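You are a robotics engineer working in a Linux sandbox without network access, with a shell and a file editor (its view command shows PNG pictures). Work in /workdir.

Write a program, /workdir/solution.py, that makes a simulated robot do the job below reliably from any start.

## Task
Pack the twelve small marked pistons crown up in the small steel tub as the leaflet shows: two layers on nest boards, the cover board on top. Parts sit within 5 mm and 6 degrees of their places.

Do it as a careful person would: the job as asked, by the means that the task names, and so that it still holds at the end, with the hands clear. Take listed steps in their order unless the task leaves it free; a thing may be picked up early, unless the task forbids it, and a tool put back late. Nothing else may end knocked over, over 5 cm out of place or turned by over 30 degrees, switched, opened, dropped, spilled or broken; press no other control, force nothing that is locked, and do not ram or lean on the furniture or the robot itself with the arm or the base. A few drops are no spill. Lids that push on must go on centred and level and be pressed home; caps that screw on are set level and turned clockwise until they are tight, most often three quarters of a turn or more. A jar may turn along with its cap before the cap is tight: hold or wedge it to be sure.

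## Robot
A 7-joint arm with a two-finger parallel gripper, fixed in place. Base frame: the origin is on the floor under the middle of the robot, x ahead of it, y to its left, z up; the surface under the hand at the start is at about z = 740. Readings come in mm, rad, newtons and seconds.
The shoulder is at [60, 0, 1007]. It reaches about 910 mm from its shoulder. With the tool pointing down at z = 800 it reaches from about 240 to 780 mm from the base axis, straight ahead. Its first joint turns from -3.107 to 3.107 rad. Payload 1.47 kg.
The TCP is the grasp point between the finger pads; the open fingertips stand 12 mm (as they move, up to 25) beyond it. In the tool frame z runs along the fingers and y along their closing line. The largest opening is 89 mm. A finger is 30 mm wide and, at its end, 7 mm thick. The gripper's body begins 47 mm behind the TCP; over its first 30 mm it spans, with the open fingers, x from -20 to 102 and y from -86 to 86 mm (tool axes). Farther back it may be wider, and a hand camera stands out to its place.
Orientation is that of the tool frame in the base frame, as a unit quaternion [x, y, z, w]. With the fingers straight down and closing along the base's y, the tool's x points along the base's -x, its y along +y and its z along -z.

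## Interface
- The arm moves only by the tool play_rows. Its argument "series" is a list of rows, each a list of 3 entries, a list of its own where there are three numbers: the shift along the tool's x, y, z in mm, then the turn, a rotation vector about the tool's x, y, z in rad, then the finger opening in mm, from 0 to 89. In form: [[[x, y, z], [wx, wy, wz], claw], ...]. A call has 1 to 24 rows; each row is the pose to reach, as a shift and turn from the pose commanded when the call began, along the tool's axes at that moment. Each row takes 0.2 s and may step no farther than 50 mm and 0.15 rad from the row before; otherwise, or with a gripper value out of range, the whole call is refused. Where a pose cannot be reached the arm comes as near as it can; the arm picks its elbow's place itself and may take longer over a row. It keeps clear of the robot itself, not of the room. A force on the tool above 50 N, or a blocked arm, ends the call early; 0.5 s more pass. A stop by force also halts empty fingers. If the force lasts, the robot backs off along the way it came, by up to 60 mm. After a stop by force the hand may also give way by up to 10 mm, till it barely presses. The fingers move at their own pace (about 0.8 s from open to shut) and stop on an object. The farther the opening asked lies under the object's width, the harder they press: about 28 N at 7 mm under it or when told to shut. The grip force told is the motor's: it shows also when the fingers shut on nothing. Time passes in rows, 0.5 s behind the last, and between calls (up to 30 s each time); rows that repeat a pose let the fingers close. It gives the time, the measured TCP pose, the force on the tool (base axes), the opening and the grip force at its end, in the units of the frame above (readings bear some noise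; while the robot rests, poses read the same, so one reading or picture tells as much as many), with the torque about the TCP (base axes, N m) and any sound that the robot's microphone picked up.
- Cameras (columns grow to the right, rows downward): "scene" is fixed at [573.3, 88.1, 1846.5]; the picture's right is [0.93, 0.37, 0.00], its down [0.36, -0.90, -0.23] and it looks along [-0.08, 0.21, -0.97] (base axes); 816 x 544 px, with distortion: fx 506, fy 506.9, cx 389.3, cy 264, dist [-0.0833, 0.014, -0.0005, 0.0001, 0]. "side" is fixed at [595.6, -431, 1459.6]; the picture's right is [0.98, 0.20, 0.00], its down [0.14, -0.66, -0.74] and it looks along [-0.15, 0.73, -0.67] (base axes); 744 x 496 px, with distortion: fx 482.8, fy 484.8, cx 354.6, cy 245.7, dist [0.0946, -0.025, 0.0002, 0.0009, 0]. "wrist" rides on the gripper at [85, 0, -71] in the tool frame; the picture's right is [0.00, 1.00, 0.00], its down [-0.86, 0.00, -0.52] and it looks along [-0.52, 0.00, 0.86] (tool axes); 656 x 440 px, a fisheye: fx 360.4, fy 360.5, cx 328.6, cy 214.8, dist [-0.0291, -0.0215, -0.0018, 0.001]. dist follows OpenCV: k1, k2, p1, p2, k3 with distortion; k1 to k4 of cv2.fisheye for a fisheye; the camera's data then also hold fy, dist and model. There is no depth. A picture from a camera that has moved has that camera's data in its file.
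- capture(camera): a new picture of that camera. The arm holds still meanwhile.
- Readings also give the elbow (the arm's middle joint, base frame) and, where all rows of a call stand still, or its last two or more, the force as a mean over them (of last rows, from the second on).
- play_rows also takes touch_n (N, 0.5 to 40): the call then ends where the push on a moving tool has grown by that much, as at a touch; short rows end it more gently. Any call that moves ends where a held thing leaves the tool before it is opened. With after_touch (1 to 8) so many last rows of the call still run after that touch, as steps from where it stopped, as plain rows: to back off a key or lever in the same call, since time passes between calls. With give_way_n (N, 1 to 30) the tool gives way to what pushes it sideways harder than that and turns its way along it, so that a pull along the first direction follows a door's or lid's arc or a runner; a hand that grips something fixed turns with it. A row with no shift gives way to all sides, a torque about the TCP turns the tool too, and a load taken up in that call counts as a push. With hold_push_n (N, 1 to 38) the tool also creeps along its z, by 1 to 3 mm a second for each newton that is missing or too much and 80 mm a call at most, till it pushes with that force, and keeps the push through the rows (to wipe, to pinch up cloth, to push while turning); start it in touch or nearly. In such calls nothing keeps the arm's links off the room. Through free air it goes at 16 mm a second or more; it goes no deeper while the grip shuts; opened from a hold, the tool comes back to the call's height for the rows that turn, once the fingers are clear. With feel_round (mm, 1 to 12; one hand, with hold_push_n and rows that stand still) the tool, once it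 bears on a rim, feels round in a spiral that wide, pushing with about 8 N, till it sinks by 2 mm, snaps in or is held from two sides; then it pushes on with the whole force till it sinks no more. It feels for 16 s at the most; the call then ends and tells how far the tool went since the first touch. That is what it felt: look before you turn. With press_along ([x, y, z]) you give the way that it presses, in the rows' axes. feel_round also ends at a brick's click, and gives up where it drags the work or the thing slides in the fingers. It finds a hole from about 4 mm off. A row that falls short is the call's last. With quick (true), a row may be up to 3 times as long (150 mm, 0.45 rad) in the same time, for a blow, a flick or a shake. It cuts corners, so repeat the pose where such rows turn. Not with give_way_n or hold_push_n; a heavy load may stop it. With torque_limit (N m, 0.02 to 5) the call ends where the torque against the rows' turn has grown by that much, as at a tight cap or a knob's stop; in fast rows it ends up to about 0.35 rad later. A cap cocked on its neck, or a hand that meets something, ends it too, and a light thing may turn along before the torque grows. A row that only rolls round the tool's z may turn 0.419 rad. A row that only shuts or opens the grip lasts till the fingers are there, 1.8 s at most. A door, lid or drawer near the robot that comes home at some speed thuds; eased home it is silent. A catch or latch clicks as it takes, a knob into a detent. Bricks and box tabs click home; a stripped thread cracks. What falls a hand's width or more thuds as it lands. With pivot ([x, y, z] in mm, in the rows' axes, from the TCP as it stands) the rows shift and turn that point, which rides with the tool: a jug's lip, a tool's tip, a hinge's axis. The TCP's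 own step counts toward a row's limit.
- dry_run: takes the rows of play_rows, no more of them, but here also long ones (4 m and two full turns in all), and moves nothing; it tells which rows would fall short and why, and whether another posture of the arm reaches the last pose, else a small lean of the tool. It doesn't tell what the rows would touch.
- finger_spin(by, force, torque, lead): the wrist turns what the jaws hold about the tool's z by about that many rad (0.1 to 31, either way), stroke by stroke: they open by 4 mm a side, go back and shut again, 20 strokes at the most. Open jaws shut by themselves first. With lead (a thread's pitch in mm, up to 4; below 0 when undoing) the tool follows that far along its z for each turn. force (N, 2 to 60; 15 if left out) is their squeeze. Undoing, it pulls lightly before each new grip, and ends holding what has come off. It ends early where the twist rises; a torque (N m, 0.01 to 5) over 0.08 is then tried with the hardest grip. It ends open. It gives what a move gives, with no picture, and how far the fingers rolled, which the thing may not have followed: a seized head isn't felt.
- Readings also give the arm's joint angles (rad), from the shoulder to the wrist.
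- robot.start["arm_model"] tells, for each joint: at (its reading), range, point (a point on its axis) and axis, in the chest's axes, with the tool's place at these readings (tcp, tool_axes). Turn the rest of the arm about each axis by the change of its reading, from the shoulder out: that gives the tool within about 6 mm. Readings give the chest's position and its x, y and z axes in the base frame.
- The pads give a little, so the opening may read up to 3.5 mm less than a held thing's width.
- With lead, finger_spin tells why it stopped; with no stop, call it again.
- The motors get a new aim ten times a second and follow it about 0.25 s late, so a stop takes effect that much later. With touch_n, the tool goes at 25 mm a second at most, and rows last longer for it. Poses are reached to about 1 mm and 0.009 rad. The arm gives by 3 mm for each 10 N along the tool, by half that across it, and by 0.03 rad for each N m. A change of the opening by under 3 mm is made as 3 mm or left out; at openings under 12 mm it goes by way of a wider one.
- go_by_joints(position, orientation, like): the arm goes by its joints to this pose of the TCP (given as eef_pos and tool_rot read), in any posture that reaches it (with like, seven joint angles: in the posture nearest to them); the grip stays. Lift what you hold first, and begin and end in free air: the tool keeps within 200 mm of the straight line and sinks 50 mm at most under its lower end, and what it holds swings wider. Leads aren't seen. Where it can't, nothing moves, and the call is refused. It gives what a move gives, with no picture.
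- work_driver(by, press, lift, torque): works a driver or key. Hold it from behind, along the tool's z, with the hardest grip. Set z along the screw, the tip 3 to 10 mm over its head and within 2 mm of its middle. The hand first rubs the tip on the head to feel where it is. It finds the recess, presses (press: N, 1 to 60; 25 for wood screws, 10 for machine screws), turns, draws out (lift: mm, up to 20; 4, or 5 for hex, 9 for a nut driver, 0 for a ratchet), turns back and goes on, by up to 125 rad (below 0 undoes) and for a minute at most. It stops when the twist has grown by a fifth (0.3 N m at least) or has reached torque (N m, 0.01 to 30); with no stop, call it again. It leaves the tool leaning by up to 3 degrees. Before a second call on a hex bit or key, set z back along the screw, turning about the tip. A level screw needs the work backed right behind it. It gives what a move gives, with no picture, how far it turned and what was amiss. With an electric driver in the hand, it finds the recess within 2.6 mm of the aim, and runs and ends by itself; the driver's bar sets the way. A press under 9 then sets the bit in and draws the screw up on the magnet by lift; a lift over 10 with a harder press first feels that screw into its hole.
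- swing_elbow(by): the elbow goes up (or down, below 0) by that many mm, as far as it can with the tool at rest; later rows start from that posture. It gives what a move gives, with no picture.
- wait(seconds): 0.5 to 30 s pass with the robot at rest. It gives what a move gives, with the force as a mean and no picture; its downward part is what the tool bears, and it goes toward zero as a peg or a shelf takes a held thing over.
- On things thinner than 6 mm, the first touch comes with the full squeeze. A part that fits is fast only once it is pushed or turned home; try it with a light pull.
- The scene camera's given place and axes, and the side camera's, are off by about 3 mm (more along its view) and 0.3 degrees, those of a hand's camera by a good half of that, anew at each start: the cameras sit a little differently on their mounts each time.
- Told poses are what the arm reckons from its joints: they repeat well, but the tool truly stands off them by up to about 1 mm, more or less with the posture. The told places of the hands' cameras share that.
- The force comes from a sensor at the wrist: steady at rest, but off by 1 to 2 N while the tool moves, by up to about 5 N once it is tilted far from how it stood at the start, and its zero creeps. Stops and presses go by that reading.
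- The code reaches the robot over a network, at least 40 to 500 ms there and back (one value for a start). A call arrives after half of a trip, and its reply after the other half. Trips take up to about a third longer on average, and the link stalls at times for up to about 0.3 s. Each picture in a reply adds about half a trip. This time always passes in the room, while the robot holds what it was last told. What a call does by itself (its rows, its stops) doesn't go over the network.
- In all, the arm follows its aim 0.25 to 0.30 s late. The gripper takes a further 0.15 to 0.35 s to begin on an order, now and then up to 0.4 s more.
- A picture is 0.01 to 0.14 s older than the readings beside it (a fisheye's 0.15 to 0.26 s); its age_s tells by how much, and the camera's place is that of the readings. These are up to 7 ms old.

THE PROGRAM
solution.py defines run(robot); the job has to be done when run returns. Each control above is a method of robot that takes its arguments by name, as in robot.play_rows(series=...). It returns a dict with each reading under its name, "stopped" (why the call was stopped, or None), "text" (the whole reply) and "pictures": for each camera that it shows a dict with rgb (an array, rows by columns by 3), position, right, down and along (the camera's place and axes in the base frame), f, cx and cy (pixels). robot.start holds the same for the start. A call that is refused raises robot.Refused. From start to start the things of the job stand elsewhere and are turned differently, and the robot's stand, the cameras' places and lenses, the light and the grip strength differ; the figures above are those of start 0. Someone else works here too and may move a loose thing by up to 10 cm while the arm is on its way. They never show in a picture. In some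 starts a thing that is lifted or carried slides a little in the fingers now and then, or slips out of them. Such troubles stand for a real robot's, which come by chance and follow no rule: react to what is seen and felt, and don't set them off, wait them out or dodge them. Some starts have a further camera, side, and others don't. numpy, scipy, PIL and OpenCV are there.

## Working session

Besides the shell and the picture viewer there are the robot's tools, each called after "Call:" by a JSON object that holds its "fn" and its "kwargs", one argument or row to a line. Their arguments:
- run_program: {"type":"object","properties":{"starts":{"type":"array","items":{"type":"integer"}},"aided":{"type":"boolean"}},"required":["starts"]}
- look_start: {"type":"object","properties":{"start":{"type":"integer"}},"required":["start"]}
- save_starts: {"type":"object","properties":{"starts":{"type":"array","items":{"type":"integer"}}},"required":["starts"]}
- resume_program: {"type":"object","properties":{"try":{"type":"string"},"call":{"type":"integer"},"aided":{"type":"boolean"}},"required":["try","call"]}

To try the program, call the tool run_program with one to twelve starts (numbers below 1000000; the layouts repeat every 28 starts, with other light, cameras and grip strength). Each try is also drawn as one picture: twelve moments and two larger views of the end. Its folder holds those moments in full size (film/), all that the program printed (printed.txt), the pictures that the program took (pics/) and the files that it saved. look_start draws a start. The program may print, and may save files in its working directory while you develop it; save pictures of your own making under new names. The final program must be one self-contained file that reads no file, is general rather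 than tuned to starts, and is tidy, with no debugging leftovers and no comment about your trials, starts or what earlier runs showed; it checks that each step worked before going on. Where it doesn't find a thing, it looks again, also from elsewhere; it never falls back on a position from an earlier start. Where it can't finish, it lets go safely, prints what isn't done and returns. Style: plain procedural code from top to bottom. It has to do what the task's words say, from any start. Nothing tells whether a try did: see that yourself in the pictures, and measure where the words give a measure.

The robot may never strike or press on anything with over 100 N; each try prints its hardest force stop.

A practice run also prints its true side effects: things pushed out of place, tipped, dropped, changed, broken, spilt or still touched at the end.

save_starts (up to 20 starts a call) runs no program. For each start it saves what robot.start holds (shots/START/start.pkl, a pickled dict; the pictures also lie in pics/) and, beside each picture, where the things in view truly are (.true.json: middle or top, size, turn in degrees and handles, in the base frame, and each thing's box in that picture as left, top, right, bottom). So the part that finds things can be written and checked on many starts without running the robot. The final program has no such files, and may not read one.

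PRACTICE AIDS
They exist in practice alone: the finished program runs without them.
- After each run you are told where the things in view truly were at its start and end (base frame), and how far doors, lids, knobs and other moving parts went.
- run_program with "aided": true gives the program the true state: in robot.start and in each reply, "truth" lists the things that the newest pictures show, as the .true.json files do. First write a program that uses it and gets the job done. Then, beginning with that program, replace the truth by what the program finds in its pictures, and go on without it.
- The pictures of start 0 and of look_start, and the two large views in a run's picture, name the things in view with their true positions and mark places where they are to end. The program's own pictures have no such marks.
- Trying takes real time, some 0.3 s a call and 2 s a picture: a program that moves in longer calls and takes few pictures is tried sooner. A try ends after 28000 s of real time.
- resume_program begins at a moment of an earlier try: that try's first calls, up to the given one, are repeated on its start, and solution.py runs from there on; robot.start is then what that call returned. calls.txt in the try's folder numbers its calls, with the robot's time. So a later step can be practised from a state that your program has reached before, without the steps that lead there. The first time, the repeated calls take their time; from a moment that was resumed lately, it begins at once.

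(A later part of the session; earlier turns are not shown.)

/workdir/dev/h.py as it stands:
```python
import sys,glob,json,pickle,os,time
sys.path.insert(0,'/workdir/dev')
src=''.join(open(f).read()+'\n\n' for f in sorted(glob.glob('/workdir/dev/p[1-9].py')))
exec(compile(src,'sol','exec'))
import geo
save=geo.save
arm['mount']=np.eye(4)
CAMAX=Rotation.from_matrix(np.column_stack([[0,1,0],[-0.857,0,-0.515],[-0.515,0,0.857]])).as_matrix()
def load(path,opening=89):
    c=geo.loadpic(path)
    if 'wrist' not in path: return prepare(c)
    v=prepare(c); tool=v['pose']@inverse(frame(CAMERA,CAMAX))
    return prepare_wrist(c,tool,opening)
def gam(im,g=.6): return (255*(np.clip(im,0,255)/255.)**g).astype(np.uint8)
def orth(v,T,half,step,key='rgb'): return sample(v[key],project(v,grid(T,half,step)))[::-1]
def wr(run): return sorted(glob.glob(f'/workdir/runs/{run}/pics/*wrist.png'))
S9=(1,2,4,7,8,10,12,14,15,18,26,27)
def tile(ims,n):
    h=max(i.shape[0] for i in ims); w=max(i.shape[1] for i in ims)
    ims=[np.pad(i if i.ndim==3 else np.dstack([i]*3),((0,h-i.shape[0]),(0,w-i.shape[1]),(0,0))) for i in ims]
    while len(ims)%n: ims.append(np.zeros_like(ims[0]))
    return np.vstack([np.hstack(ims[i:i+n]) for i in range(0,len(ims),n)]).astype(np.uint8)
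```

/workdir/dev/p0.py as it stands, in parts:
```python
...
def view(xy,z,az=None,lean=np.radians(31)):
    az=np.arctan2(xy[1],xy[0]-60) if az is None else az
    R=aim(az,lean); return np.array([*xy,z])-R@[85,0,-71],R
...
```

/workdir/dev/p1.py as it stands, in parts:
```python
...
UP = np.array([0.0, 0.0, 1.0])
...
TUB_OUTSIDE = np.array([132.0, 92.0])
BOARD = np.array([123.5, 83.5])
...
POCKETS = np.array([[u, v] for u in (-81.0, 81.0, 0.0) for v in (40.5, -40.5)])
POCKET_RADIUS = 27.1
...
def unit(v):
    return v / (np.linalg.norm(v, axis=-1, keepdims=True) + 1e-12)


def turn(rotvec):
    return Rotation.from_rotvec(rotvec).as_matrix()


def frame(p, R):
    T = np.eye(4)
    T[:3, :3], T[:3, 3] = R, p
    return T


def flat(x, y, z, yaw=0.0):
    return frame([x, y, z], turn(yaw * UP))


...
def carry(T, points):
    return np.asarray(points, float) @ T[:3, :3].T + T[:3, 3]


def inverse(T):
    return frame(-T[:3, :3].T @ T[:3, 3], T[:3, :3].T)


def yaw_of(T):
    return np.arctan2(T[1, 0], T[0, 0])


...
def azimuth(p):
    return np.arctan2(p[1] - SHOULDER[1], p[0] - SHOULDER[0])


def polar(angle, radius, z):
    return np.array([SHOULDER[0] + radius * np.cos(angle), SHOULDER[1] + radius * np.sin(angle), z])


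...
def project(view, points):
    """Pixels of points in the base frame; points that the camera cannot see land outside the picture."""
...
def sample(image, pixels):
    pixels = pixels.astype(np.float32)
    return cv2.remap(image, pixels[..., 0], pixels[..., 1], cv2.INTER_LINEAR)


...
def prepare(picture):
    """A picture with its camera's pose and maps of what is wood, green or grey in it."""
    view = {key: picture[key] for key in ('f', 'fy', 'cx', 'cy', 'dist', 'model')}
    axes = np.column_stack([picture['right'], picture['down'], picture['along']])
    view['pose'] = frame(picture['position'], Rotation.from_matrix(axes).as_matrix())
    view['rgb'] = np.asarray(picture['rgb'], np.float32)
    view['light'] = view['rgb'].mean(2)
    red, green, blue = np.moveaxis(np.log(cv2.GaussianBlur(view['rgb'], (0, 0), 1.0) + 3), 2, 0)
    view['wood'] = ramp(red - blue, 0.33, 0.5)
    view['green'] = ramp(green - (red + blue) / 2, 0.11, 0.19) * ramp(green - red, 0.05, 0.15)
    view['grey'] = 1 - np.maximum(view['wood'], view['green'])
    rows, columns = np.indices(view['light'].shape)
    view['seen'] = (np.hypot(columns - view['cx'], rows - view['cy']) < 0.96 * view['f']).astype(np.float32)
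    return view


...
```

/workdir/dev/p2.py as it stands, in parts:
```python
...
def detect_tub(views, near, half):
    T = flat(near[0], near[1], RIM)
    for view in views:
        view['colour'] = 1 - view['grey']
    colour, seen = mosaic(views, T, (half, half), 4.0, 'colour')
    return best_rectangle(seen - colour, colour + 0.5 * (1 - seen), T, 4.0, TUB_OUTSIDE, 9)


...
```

View /workdir/v/a.png

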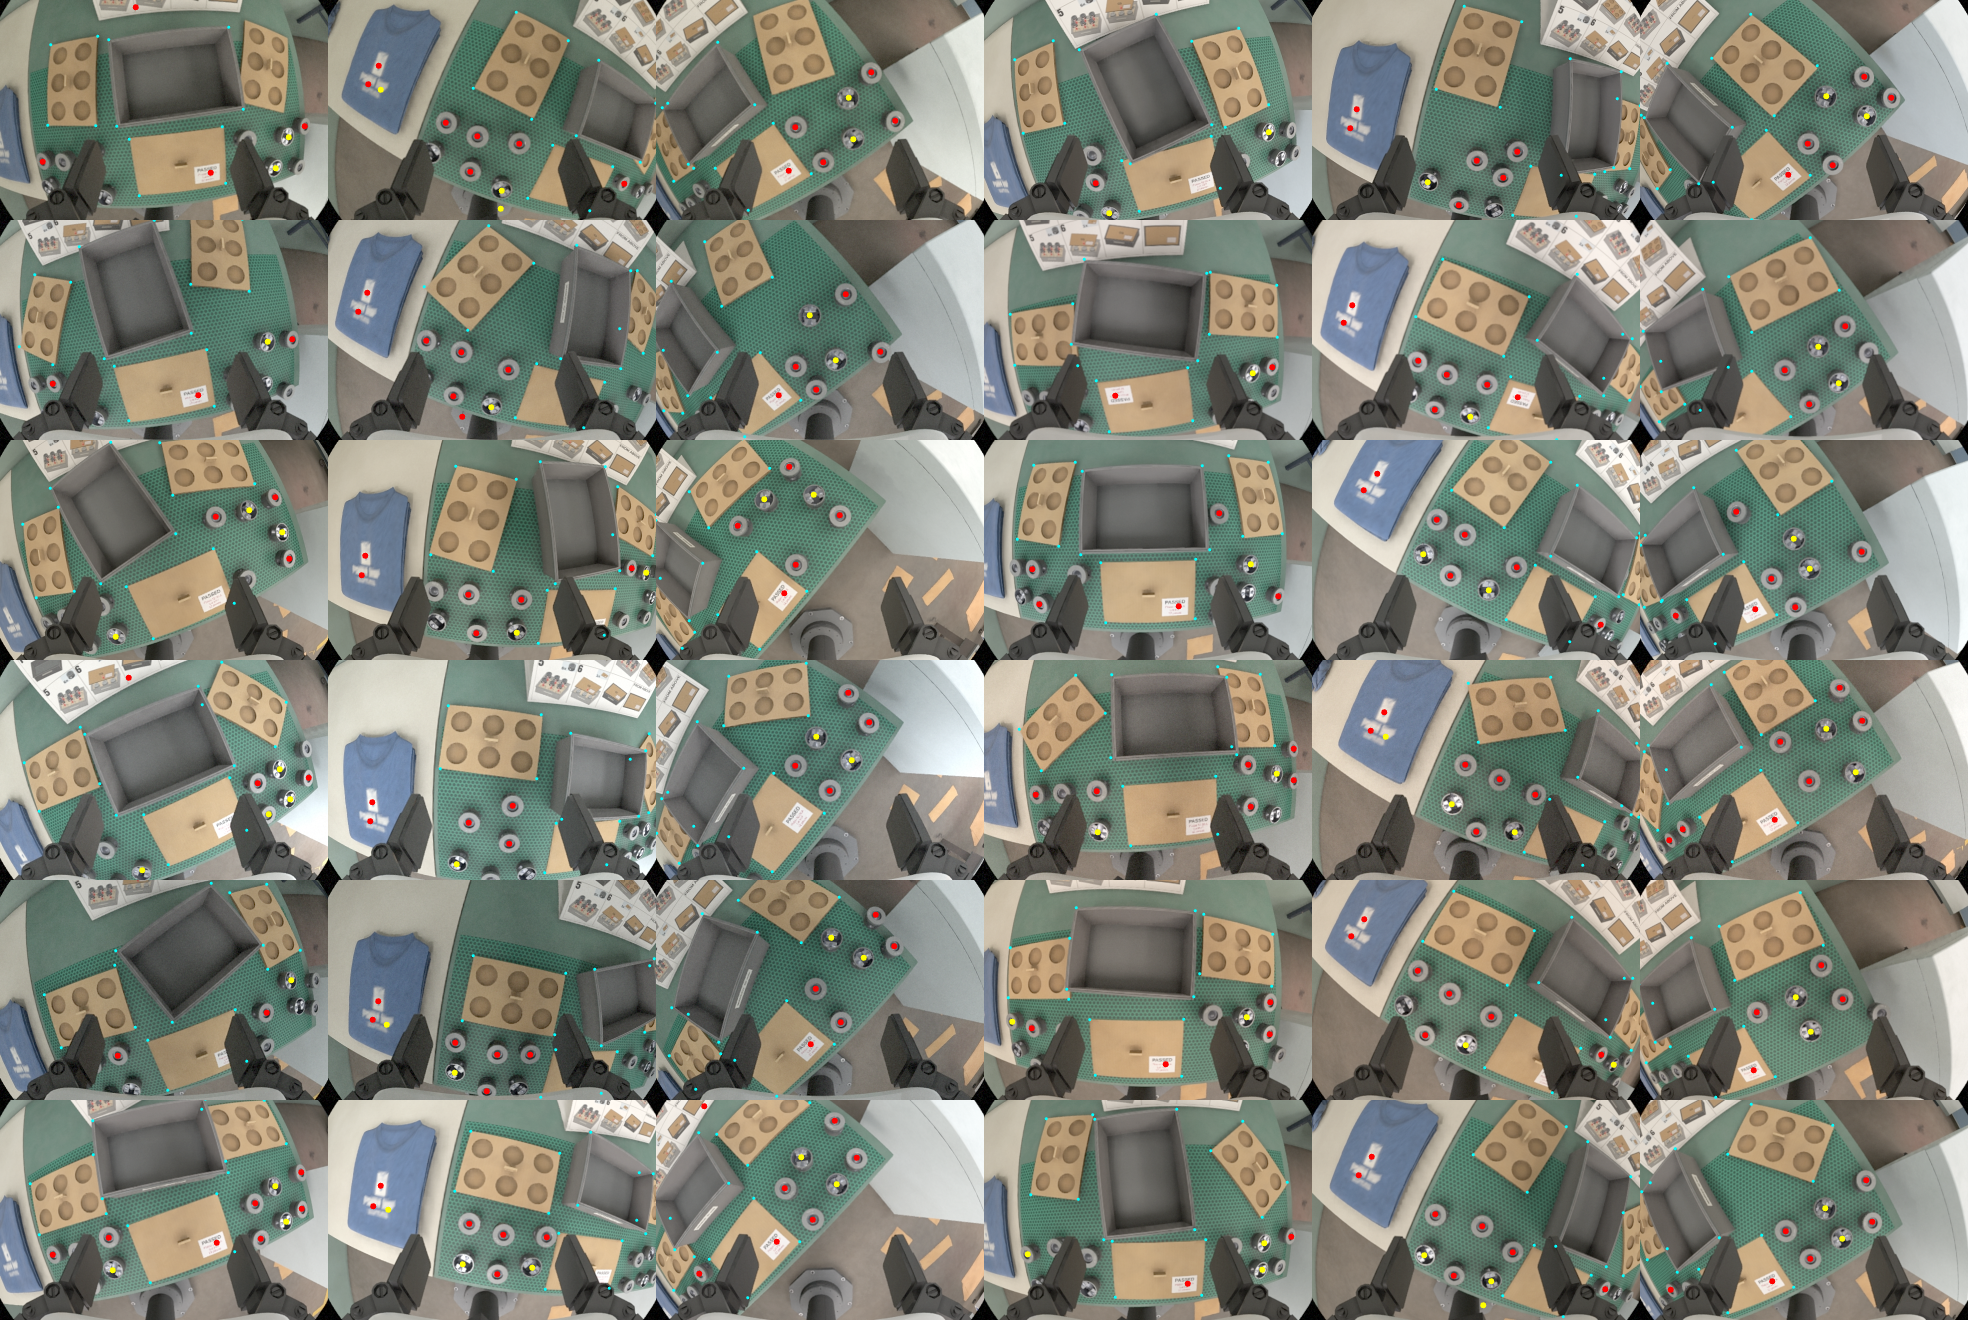

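```bash
cd /workdir; cat > dev/p3.py <<'EOF'
# ---------------------------------------------------------------- measuring things by their edges

def circle(radius, z, count=48, centre=(0.0, 0.0)):
    """Points of a circle with their tangents; the inside lies to the left, as seen from above."""
    a = np.linspace(0, 2 * np.pi, count, endpoint=False)
    out = np.stack([np.cos(a), np.sin(a), np.zeros(count)], -1)
    return np.hstack([out * radius + [*centre, z], np.cross(UP, out)])


def rectangle(half, z, spacing=8.0):
    corners = np.array([[a * half[0], b * half[1], z] for a, b in ((1, 1), (-1, 1), (-1, -1), (1, -1), (1, 1))])
    sides = []
    for a, b in zip(corners, corners[1:]):
        along = unit(b - a)
        points = np.linspace(a + 7 * along, b - 7 * along, int(np.linalg.norm(b - a) / spacing))
        sides.append(np.hstack([points, np.tile(along, (len(points), 1))]))
    return np.vstack(sides)


def facing(view, T, line):
    """For each point of an outline, the cosine between its outward direction and the way to the camera."""
    towards = unit(carry(inverse(T), view['pose'][:3, 3]) - line[:, :3])
    return (np.cross(line[:, 3:], UP) * towards).sum(1)


def find_edges(view, T, line, kind, span):
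    """Looks across an outline for its edge. Gives the model points, their pixels as found and the normals."""
    key, sign, spread = EDGE_KINDS[kind]
    points = carry(T, line[:, :3])
    pixels = project(view, points)
    tangent = project(view, points + line[:, 3:] @ T[:3, :3].T) - pixels
    normal = unit(tangent[:, ::-1] * [-1, 1])
    steps = np.arange(-2 * span - 6, 2 * span + 7) / 2
    across = pixels[:, None] + steps[:, None] * normal[:, None]
    strips = np.array([sample(view[key], across + k * tangent[:, None]) for k in np.linspace(-spread, spread, 7)])
    profile = strips.max(0) if kind == 'rim' else strips.mean(0)
    kernel = np.arange(-5, 6) / 2
    kernel = (kernel ** 2 - 1 if kind == 'groove' else kernel) * np.exp(-kernel ** 2 / 2)
    response = cv2.filter2D(profile, -1, (sign * kernel / np.abs(kernel).sum())[None])[:, 5:-5]
    steps = steps[5:-5]
    best = (response * (1 - 0.5 * (steps / (span + 1)) ** 2)).argmax(1).clip(1, len(steps) - 2)
    before, peak, after = (response[np.arange(len(line)), best + k] for k in (-1, 0, 1))
    offset = steps[best] + np.clip((before - after) / np.minimum(before - 2 * peak + after, -1e-6) / 4, -0.5, 0.5)
    visible = sample(view['seen'], pixels[:, None])[:, 0] > 0.9
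    level = sample(view['light'], across).mean(1)
    good = visible & (peak > 0.4 + 0.012 * level) & (np.abs(offset) < span)
    return line[good, :3], (pixels + offset[:, None] * normal)[good], normal[good], visible.sum()


def nudge(T, change):
    """The pose shifted and turned along its own axes."""
    return T @ frame(change[:3], turn(change[3:]))


def solve(misses, sigma, width):
    """The change that best explains the misses (in pixels), with outliers dropped and each part held by sigma."""
    sigma = np.asarray(sigma, float)
    first = misses(np.zeros(len(sigma)))
    slope = np.column_stack([(misses(row * 1e-4) - first) / 1e-4 for row in np.diag(sigma)])
    x = np.zeros(len(sigma))
    for scale in width * np.array([4.0, 2.0, 1.5, 1.0, 1.0, 1.0]):
        weight = np.clip(1 - ((first + slope @ x) / scale) ** 2, 0, 1) ** 2
        x = -np.linalg.solve(slope.T @ (slope * weight[:, None]) + np.eye(len(x)), slope.T @ (weight * first))
    return x * sigma, first + slope @ x


def gather(view, T, outlines, span):
    found = [find_edges(view, T, line, kind, span) for line, kind in outlines(view, T) if len(line)]
    return [np.vstack([f[k] for f in found]) for k in range(3)] + [sum(f[3] for f in found)]


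def misfit(view, T, edges):
    return ((project(view, carry(T, edges[0])) - edges[1]) * edges[2]).sum(1)


def refine(views, T, outlines, sigma, spans=(7, 4, 2, 2)):
    """Fits a pose to the edges in the views. Also gives the share of the visible outline that agrees with it."""
    share = 0.0
    for span in spans:
        edges = [gather(view, T, outlines, span) for view in views]
        if sum(len(e[0]) for e in edges) < 12:
            return T, 0.0
        change, left = solve(lambda c: np.hstack([misfit(v, nudge(T, c), e) for v, e in zip(views, edges)]),
                             sigma, 0.6 * span)
        T = nudge(T, change)
        share = (np.abs(left) < 1.0).sum() / sum(e[3] for e in edges)
    return T, share


def tub_outlines(view, T):
    line = rectangle(TUB_OUTSIDE, -3.0)
    return [(line[facing(view, T, line) < 0.03], 'rim')]


def cover_outlines(view, T):
    line = rectangle(BOARD, 0.0)
    return [(line[facing(view, T, line) < 0.1], 'wood')]


def pocket_outlines(pockets):
    return lambda view, T: [(circle(POCKET_RADIUS, 0.0, 40, centre), 'hollow') for centre in pockets]


def nest_outlines(view, T):
    return cover_outlines(view, T) + pocket_outlines(POCKETS)(view, T)


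EDGE_KINDS = {'rim': ('chroma', 1, 5.0), 'wood': ('warmth', -1, 2.5), 'hollow': ('light', 1, 1.0),
              'face': ('red', -1, 1.0), 'groove': ('light', 1, 1.0)}
ON_TABLE = [9.0, 9.0, 1e-3, 1e-6, 1e-6, 0.1]
EOF
python3 - <<'EOF'
import re
s=open('/workdir/dev/p1.py').read()
s=s.replace("""    view['light'] = view['rgb'].mean(2)
""","""    view['light'] = view['rgb'].mean(2)
    view['red'] = view['rgb'][..., 0].copy()
    view['warmth'] = view['red'] - view['rgb'][..., 2]
    view['chroma'] = np.ptp(cv2.GaussianBlur(view['rgb'], (0, 0), 0.6), axis=2)
""")
open('/workdir/dev/p1.py','w').write(s)
EOF
cat >> dev/h.py <<'EOF'
def draw(v,T,outl,span=2,k=2,o=None,g=.6):
    if o is None: o=cv2.resize(gam(v['rgb'],g),None,fx=k,fy=k,interpolation=cv2.INTER_CUBIC)
    e=gather(v,T,outl,span); m=misfit(v,T,e)
    for line,kind in outl(v,T):
        for q in project(v,carry(T,line[:,:3])): cv2.circle(o,tuple(((q+.5)*k).astype(int)),1,(0,0,255),-1)
    for q,x in zip(e[1],m): cv2.circle(o,tuple(((q+.5)*k).astype(int)),1,(0,255,0) if abs(x)<1 else (255,0,0),-1)
    return o
def ps(T): return f"({T[0,3]:.1f},{T[1,3]:.1f},{T[2,3]:.1f} yaw {np.degrees(yaw_of(T)):.1f} tilt {np.degrees(np.arccos(min(1,abs(T[2,2])))):.1f})"
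EOF
cat > dev/t2.py <<'EOF'
exec(open('dev/h.py').read())
ims=[]
for s in S9:
    vs=[load(p) for p in wr(f'009_start{s}')[1:5]]
    c=polar(azimuth(vs[0]['pose'][:3,3]),520,0)
    tub,sc=detect_tub(vs[:3],c,450)
    out=[]
    for v in (vs[0],vs[3]):
        T,q=refine([v],tub,tub_outlines,ON_TABLE)
        e=gather(v,T,tub_outlines,3)
        m=misfit(v,T,e)
        # per side miss in mm
        sides=[]
        for ax,sg in ((0,1),(0,-1),(1,1),(1,-1)):
            k=np.abs(e[0][:,ax]*sg-TUB_OUTSIDE[ax])<.01
            d=np.linalg.norm(v['pose'][:3,3]-carry(T,e[0][k]),axis=1)/360
            sides.append(round(float(np.median(-m[k]*d)),1) if k.sum()>3 else None)
        out.append(f"{ps(T)} {q:.2f} {sides}")
    print(s,*out)
    ims.append(draw(v,T,tub_outlines,k=1))
save('v/a.png',tile(ims,3))
for s in (1,7,8,14):
    j=json.load(open(glob.glob(f'shots/{s}/pics/*scene.true.json')[0]))
    print(s,[x for x in (j if isinstance(j,list) else j['things']) if 'tub' in str(x.get('name'))])
EOF
python3 dev/t2.py
```

```text
1 (585.7,393.4,848.0 yaw 136.9 tilt 0.0) 0.53 [-0.2, None, 0.0, None] (596.2,392.8,848.0 yaw 136.7 tilt 0.0) 0.74 [None, 0.0, -0.1, -0.2]
2 (595.6,334.3,848.0 yaw 56.3 tilt 0.0) 0.48 [None, 0.1, 0.0, None] (601.9,335.5,848.0 yaw 56.1 tilt 0.0) 0.44 [0.1, None, None, -0.0]
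4 (573.7,449.9,848.0 yaw 53.3 tilt 0.0) 0.49 [3.5, 0.0, None, -0.0] (571.8,454.1,848.0 yaw 50.9 tilt 0.0) 0.23 [0.7, 0.8, 0.4, 1.1]
7 (547.7,393.9,848.0 yaw 120.0 tilt 0.0) 0.50 [1.9, -0.0, 0.0, 2.7] (550.0,396.5,848.0 yaw 119.8 tilt 0.0) 0.66 [0.0, 0.2, 2.0, -0.0]
8 (644.1,372.2,848.0 yaw 56.3 tilt 0.0) 0.60 [-0.1, None, None, -0.0] (642.1,368.9,848.0 yaw 56.4 tilt 0.0) 0.51 [2.6, 0.0, None, -0.0]
10 (538.1,472.8,848.0 yaw 134.8 tilt 0.0) 0.50 [-0.0, None, -0.0, None] (541.0,476.1,848.0 yaw 134.8 tilt 0.0) 0.56 [-0.0, None, None, -0.0]
12 (631.4,-255.8,848.0 yaw 88.2 tilt 0.0) 0.49 [None, -0.0, -0.1, None] (637.6,-246.8,848.0 yaw 88.1 tilt 0.0) 0.47 [0.0, None, None, -0.0]
14 (637.3,412.1,848.0 yaw 133.8 tilt 0.0) 0.68 [0.0, None, None, 0.0] (637.3,411.2,848.0 yaw 133.7 tilt 0.0) 0.47 [0.0, None, None, 0.0]
15 (684.3,254.3,848.0 yaw 156.5 tilt 0.0) 0.61 [0.3, 1.1, 0.1, 1.8] (686.0,255.8,848.0 yaw 156.6 tilt 0.0) 0.73 [0.1, 0.2, 1.2, -0.0]
18 (501.3,506.2,848.0 yaw 135.1 tilt 0.0) 0.30 [0.4, 0.4, 0.1, -0.2] (501.0,508.6,848.0 yaw 131.4 tilt 0.0) 0.90 [0.3, 0.1, -0.0, 0.0]
26 (703.8,344.5,848.0 yaw 128.4 tilt 0.0) 0.69 [0.1, None, None, -0.0] (702.0,335.6,848.0 yaw 128.0 tilt 0.0) 0.55 [None, -0.0, -0.0, None]
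27 (549.8,452.1,848.0 yaw 48.4 tilt 0.0) 0.50 [None, -0.0, None, 0.0] (550.1,451.0,848.0 yaw 48.4 tilt 0.0) 0.49 [None, -0.0, None, 0.0]
1 [{'name': 'small steel tub', 'centre': [589.0, 397.0, 794.0], 'size': [268.0, 188.0, 108.0], 'yaw': -43.0, 'tilt': 0, 'foot_top_z': [740.0, 848.0], 'box': [400, 123, 543, 265]}]
7 [{'name': 'small steel tub', 'centre': [549.0, 395.0, 794.0], 'size': [268.0, 188.0, 108.0], 'yaw': -60.0, 'tilt': 0, 'foot_top_z': [740.0, 848.0], 'box': [339, 129, 510, 293]}]
8 [{'name': 'small steel tub', 'centre': [642.0, 372.0, 794.0], 'size': [268.0, 188.0, 108.0], 'yaw': 56.0, 'tilt': 0, 'foot_top_z': [740.0, 848.0], 'box': [387, 112, 524, 265]}]
14 [{'name': 'small steel tub', 'centre': [637.0, 407.0, 794.0], 'size': [268.0, 188.0, 108.0], 'yaw': -46.0, 'tilt': 0, 'foot_top_z': [740.0, 848.0], 'box': [260, 136, 412, 300]}]
```

View /workdir/v/a.png

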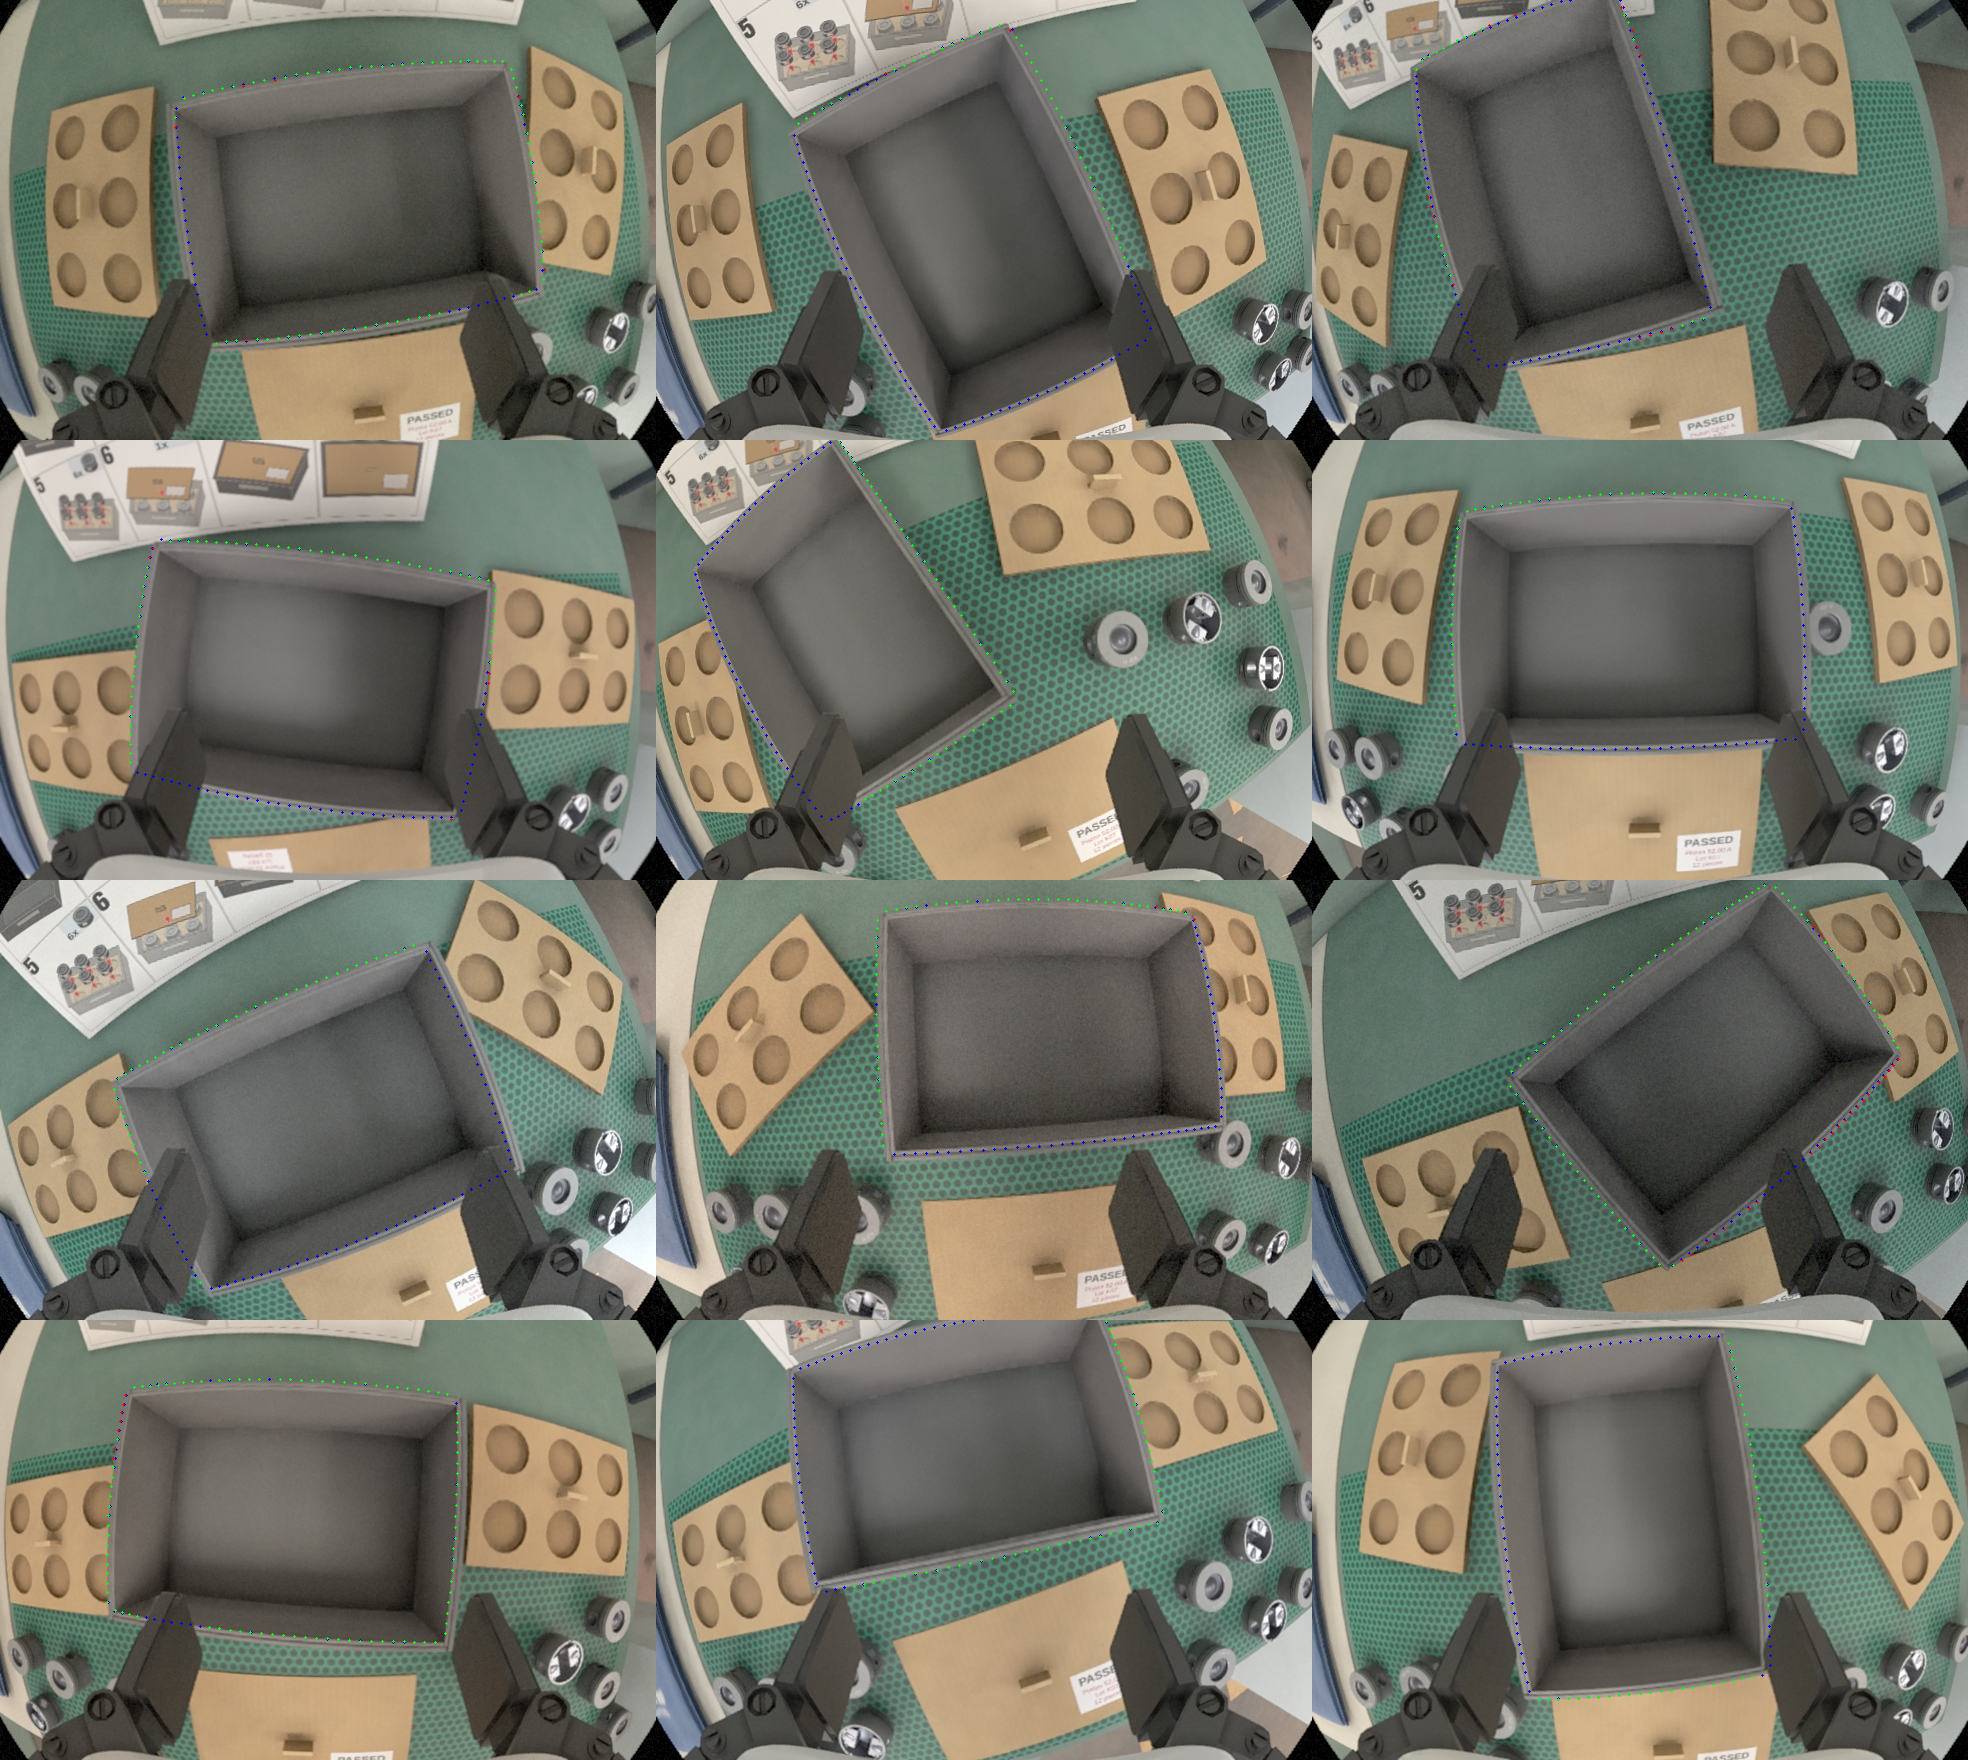

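```bash
cd /workdir; cat > dev/t3.py <<'EOF'
exec(open('dev/h.py').read())
TUB_OUTSIDE[:]=(135,95)
ims=[]
for s in S9:
    vs=[load(p) for p in wr(f'009_start{s}')[1:5]]
    c=polar(azimuth(vs[0]['pose'][:3,3]),520,0)
    tub,sc=detect_tub(vs[:3],c,450)
    out=[]
    for v in (vs[0],vs[3]):
        T,q=refine([v],tub,tub_outlines,ON_TABLE,(12,8,6,5))
        e=gather(v,T,tub_outlines,8)
        m=misfit(v,T,e)
        sides=[]
        for ax,sg in ((0,1),(0,-1),(1,1),(1,-1)):
            k=np.abs(e[0][:,ax]*sg-TUB_OUTSIDE[ax])<.01
            d=np.linalg.norm(v['pose'][:3,3]-carry(T,e[0][k]),axis=1)/360
            sides.append(round(float(np.median(-m[k]*d)),1) if k.sum()>3 else None)
        out.append(f"{ps(T)} {q:.2f} {sides}")
    print(s,*out)
    if s in (1,18,27):
        ims.append(np.vstack([gam(orth(v,T@flat(0,0,-1),(145,105),.33)),]))
save('v/a.png',tile(ims,2))
EOF
python3 dev/t3.py
```

```text
1 (590.8,393.3,848.0 yaw 136.8 tilt 0.0) 0.72 [0.6, 1.3, 0.5, 0.7] (591.1,393.0,848.0 yaw 137.2 tilt 0.0) 0.54 [1.6, 0.5, 2.0, 0.2]
2 (598.9,335.2,848.0 yaw 56.2 tilt 0.0) 0.84 [-1.0, -0.5, -0.6, -0.7] (598.6,334.7,848.0 yaw 56.3 tilt 0.0) 0.89 [-0.3, -0.4, -0.6, -0.5]
4 (573.2,453.5,848.0 yaw 53.4 tilt 0.0) 1.00 [-0.3, -0.3, -0.4, -0.4] (572.4,453.0,848.0 yaw 53.4 tilt 0.0) 0.94 [-0.1, -0.1, -0.2, -0.1]
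7 (548.6,396.5,848.0 yaw 119.6 tilt 0.0) 0.29 [-2.1, -0.8, -0.9, -1.3] (548.8,392.6,848.0 yaw 119.9 tilt 0.0) 0.57 [-0.2, -4.8, -3.1, 0.0]
8 (641.0,372.2,848.0 yaw 56.3 tilt 0.0) 0.82 [-1.1, -0.4, -0.7, -0.5] (641.3,372.7,848.0 yaw 56.4 tilt 0.0) 0.66 [-1.1, -0.3, -0.7, -0.2]
10 (541.4,473.1,848.0 yaw 134.8 tilt 0.0) 0.89 [-0.8, -0.9, -0.4, -0.7] (541.2,472.5,848.0 yaw 134.8 tilt 0.0) 0.88 [-0.2, -0.3, -0.6, -0.5]
12 (634.8,-252.4,848.0 yaw 88.1 tilt 0.0) 0.81 [4.7, 0.5, 0.2, 0.4] (633.8,-253.6,848.0 yaw 88.3 tilt 0.0) 0.53 [3.1, 0.0, 1.4, 0.5]
14 (636.8,408.2,848.0 yaw 133.8 tilt 0.0) 0.94 [-0.5, -0.7, None, 0.1] (637.2,407.4,848.0 yaw 133.6 tilt 0.0) 0.89 [-0.2, -0.7, -0.2, -0.3]
15 (687.5,254.8,848.0 yaw 156.5 tilt 0.0) 0.35 [-0.0, -3.4, -1.1, -2.7] (687.4,252.0,848.0 yaw 156.6 tilt 0.0) 0.50 [0.0, -4.1, -4.1, -0.0]
18 (501.4,503.2,848.0 yaw 131.4 tilt 0.0) 0.60 [0.8, 0.6, 0.8, 1.3] (499.5,504.1,848.0 yaw 131.3 tilt 0.0) 0.36 [-0.2, 4.6, 1.0, 0.9]
26 (703.1,340.2,848.0 yaw 128.2 tilt 0.0) 1.00 [-0.1, -0.1, None, 0.2] (702.2,340.2,848.0 yaw 128.1 tilt 0.0) 1.00 [0.3, 0.4, -0.0, 0.0]
27 (549.8,456.7,848.0 yaw 48.5 tilt 0.0) 0.74 [6.3, 0.3, -0.0, -0.0] (550.0,455.6,848.0 yaw 48.3 tilt 0.0) 0.73 [3.4, 0.3, 0.3, 0.2]
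```

View /workdir/v/a.png

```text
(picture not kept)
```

```bash
cd /workdir; python3 -c "
exec(open('dev/h.py').read())
ims=[]
for p in ['038','042']:
    v=load(f'runs/008_start19/pics/{p}_wrist.png',52)
    ims.append(cv2.resize(gam(v['rgb'][165:370,225:425],.55),None,fx=4.5,fy=4.5,interpolation=cv2.INTER_CUBIC))
save('v/a.png',tile(ims,2))
"
```

```text
(no output)
```

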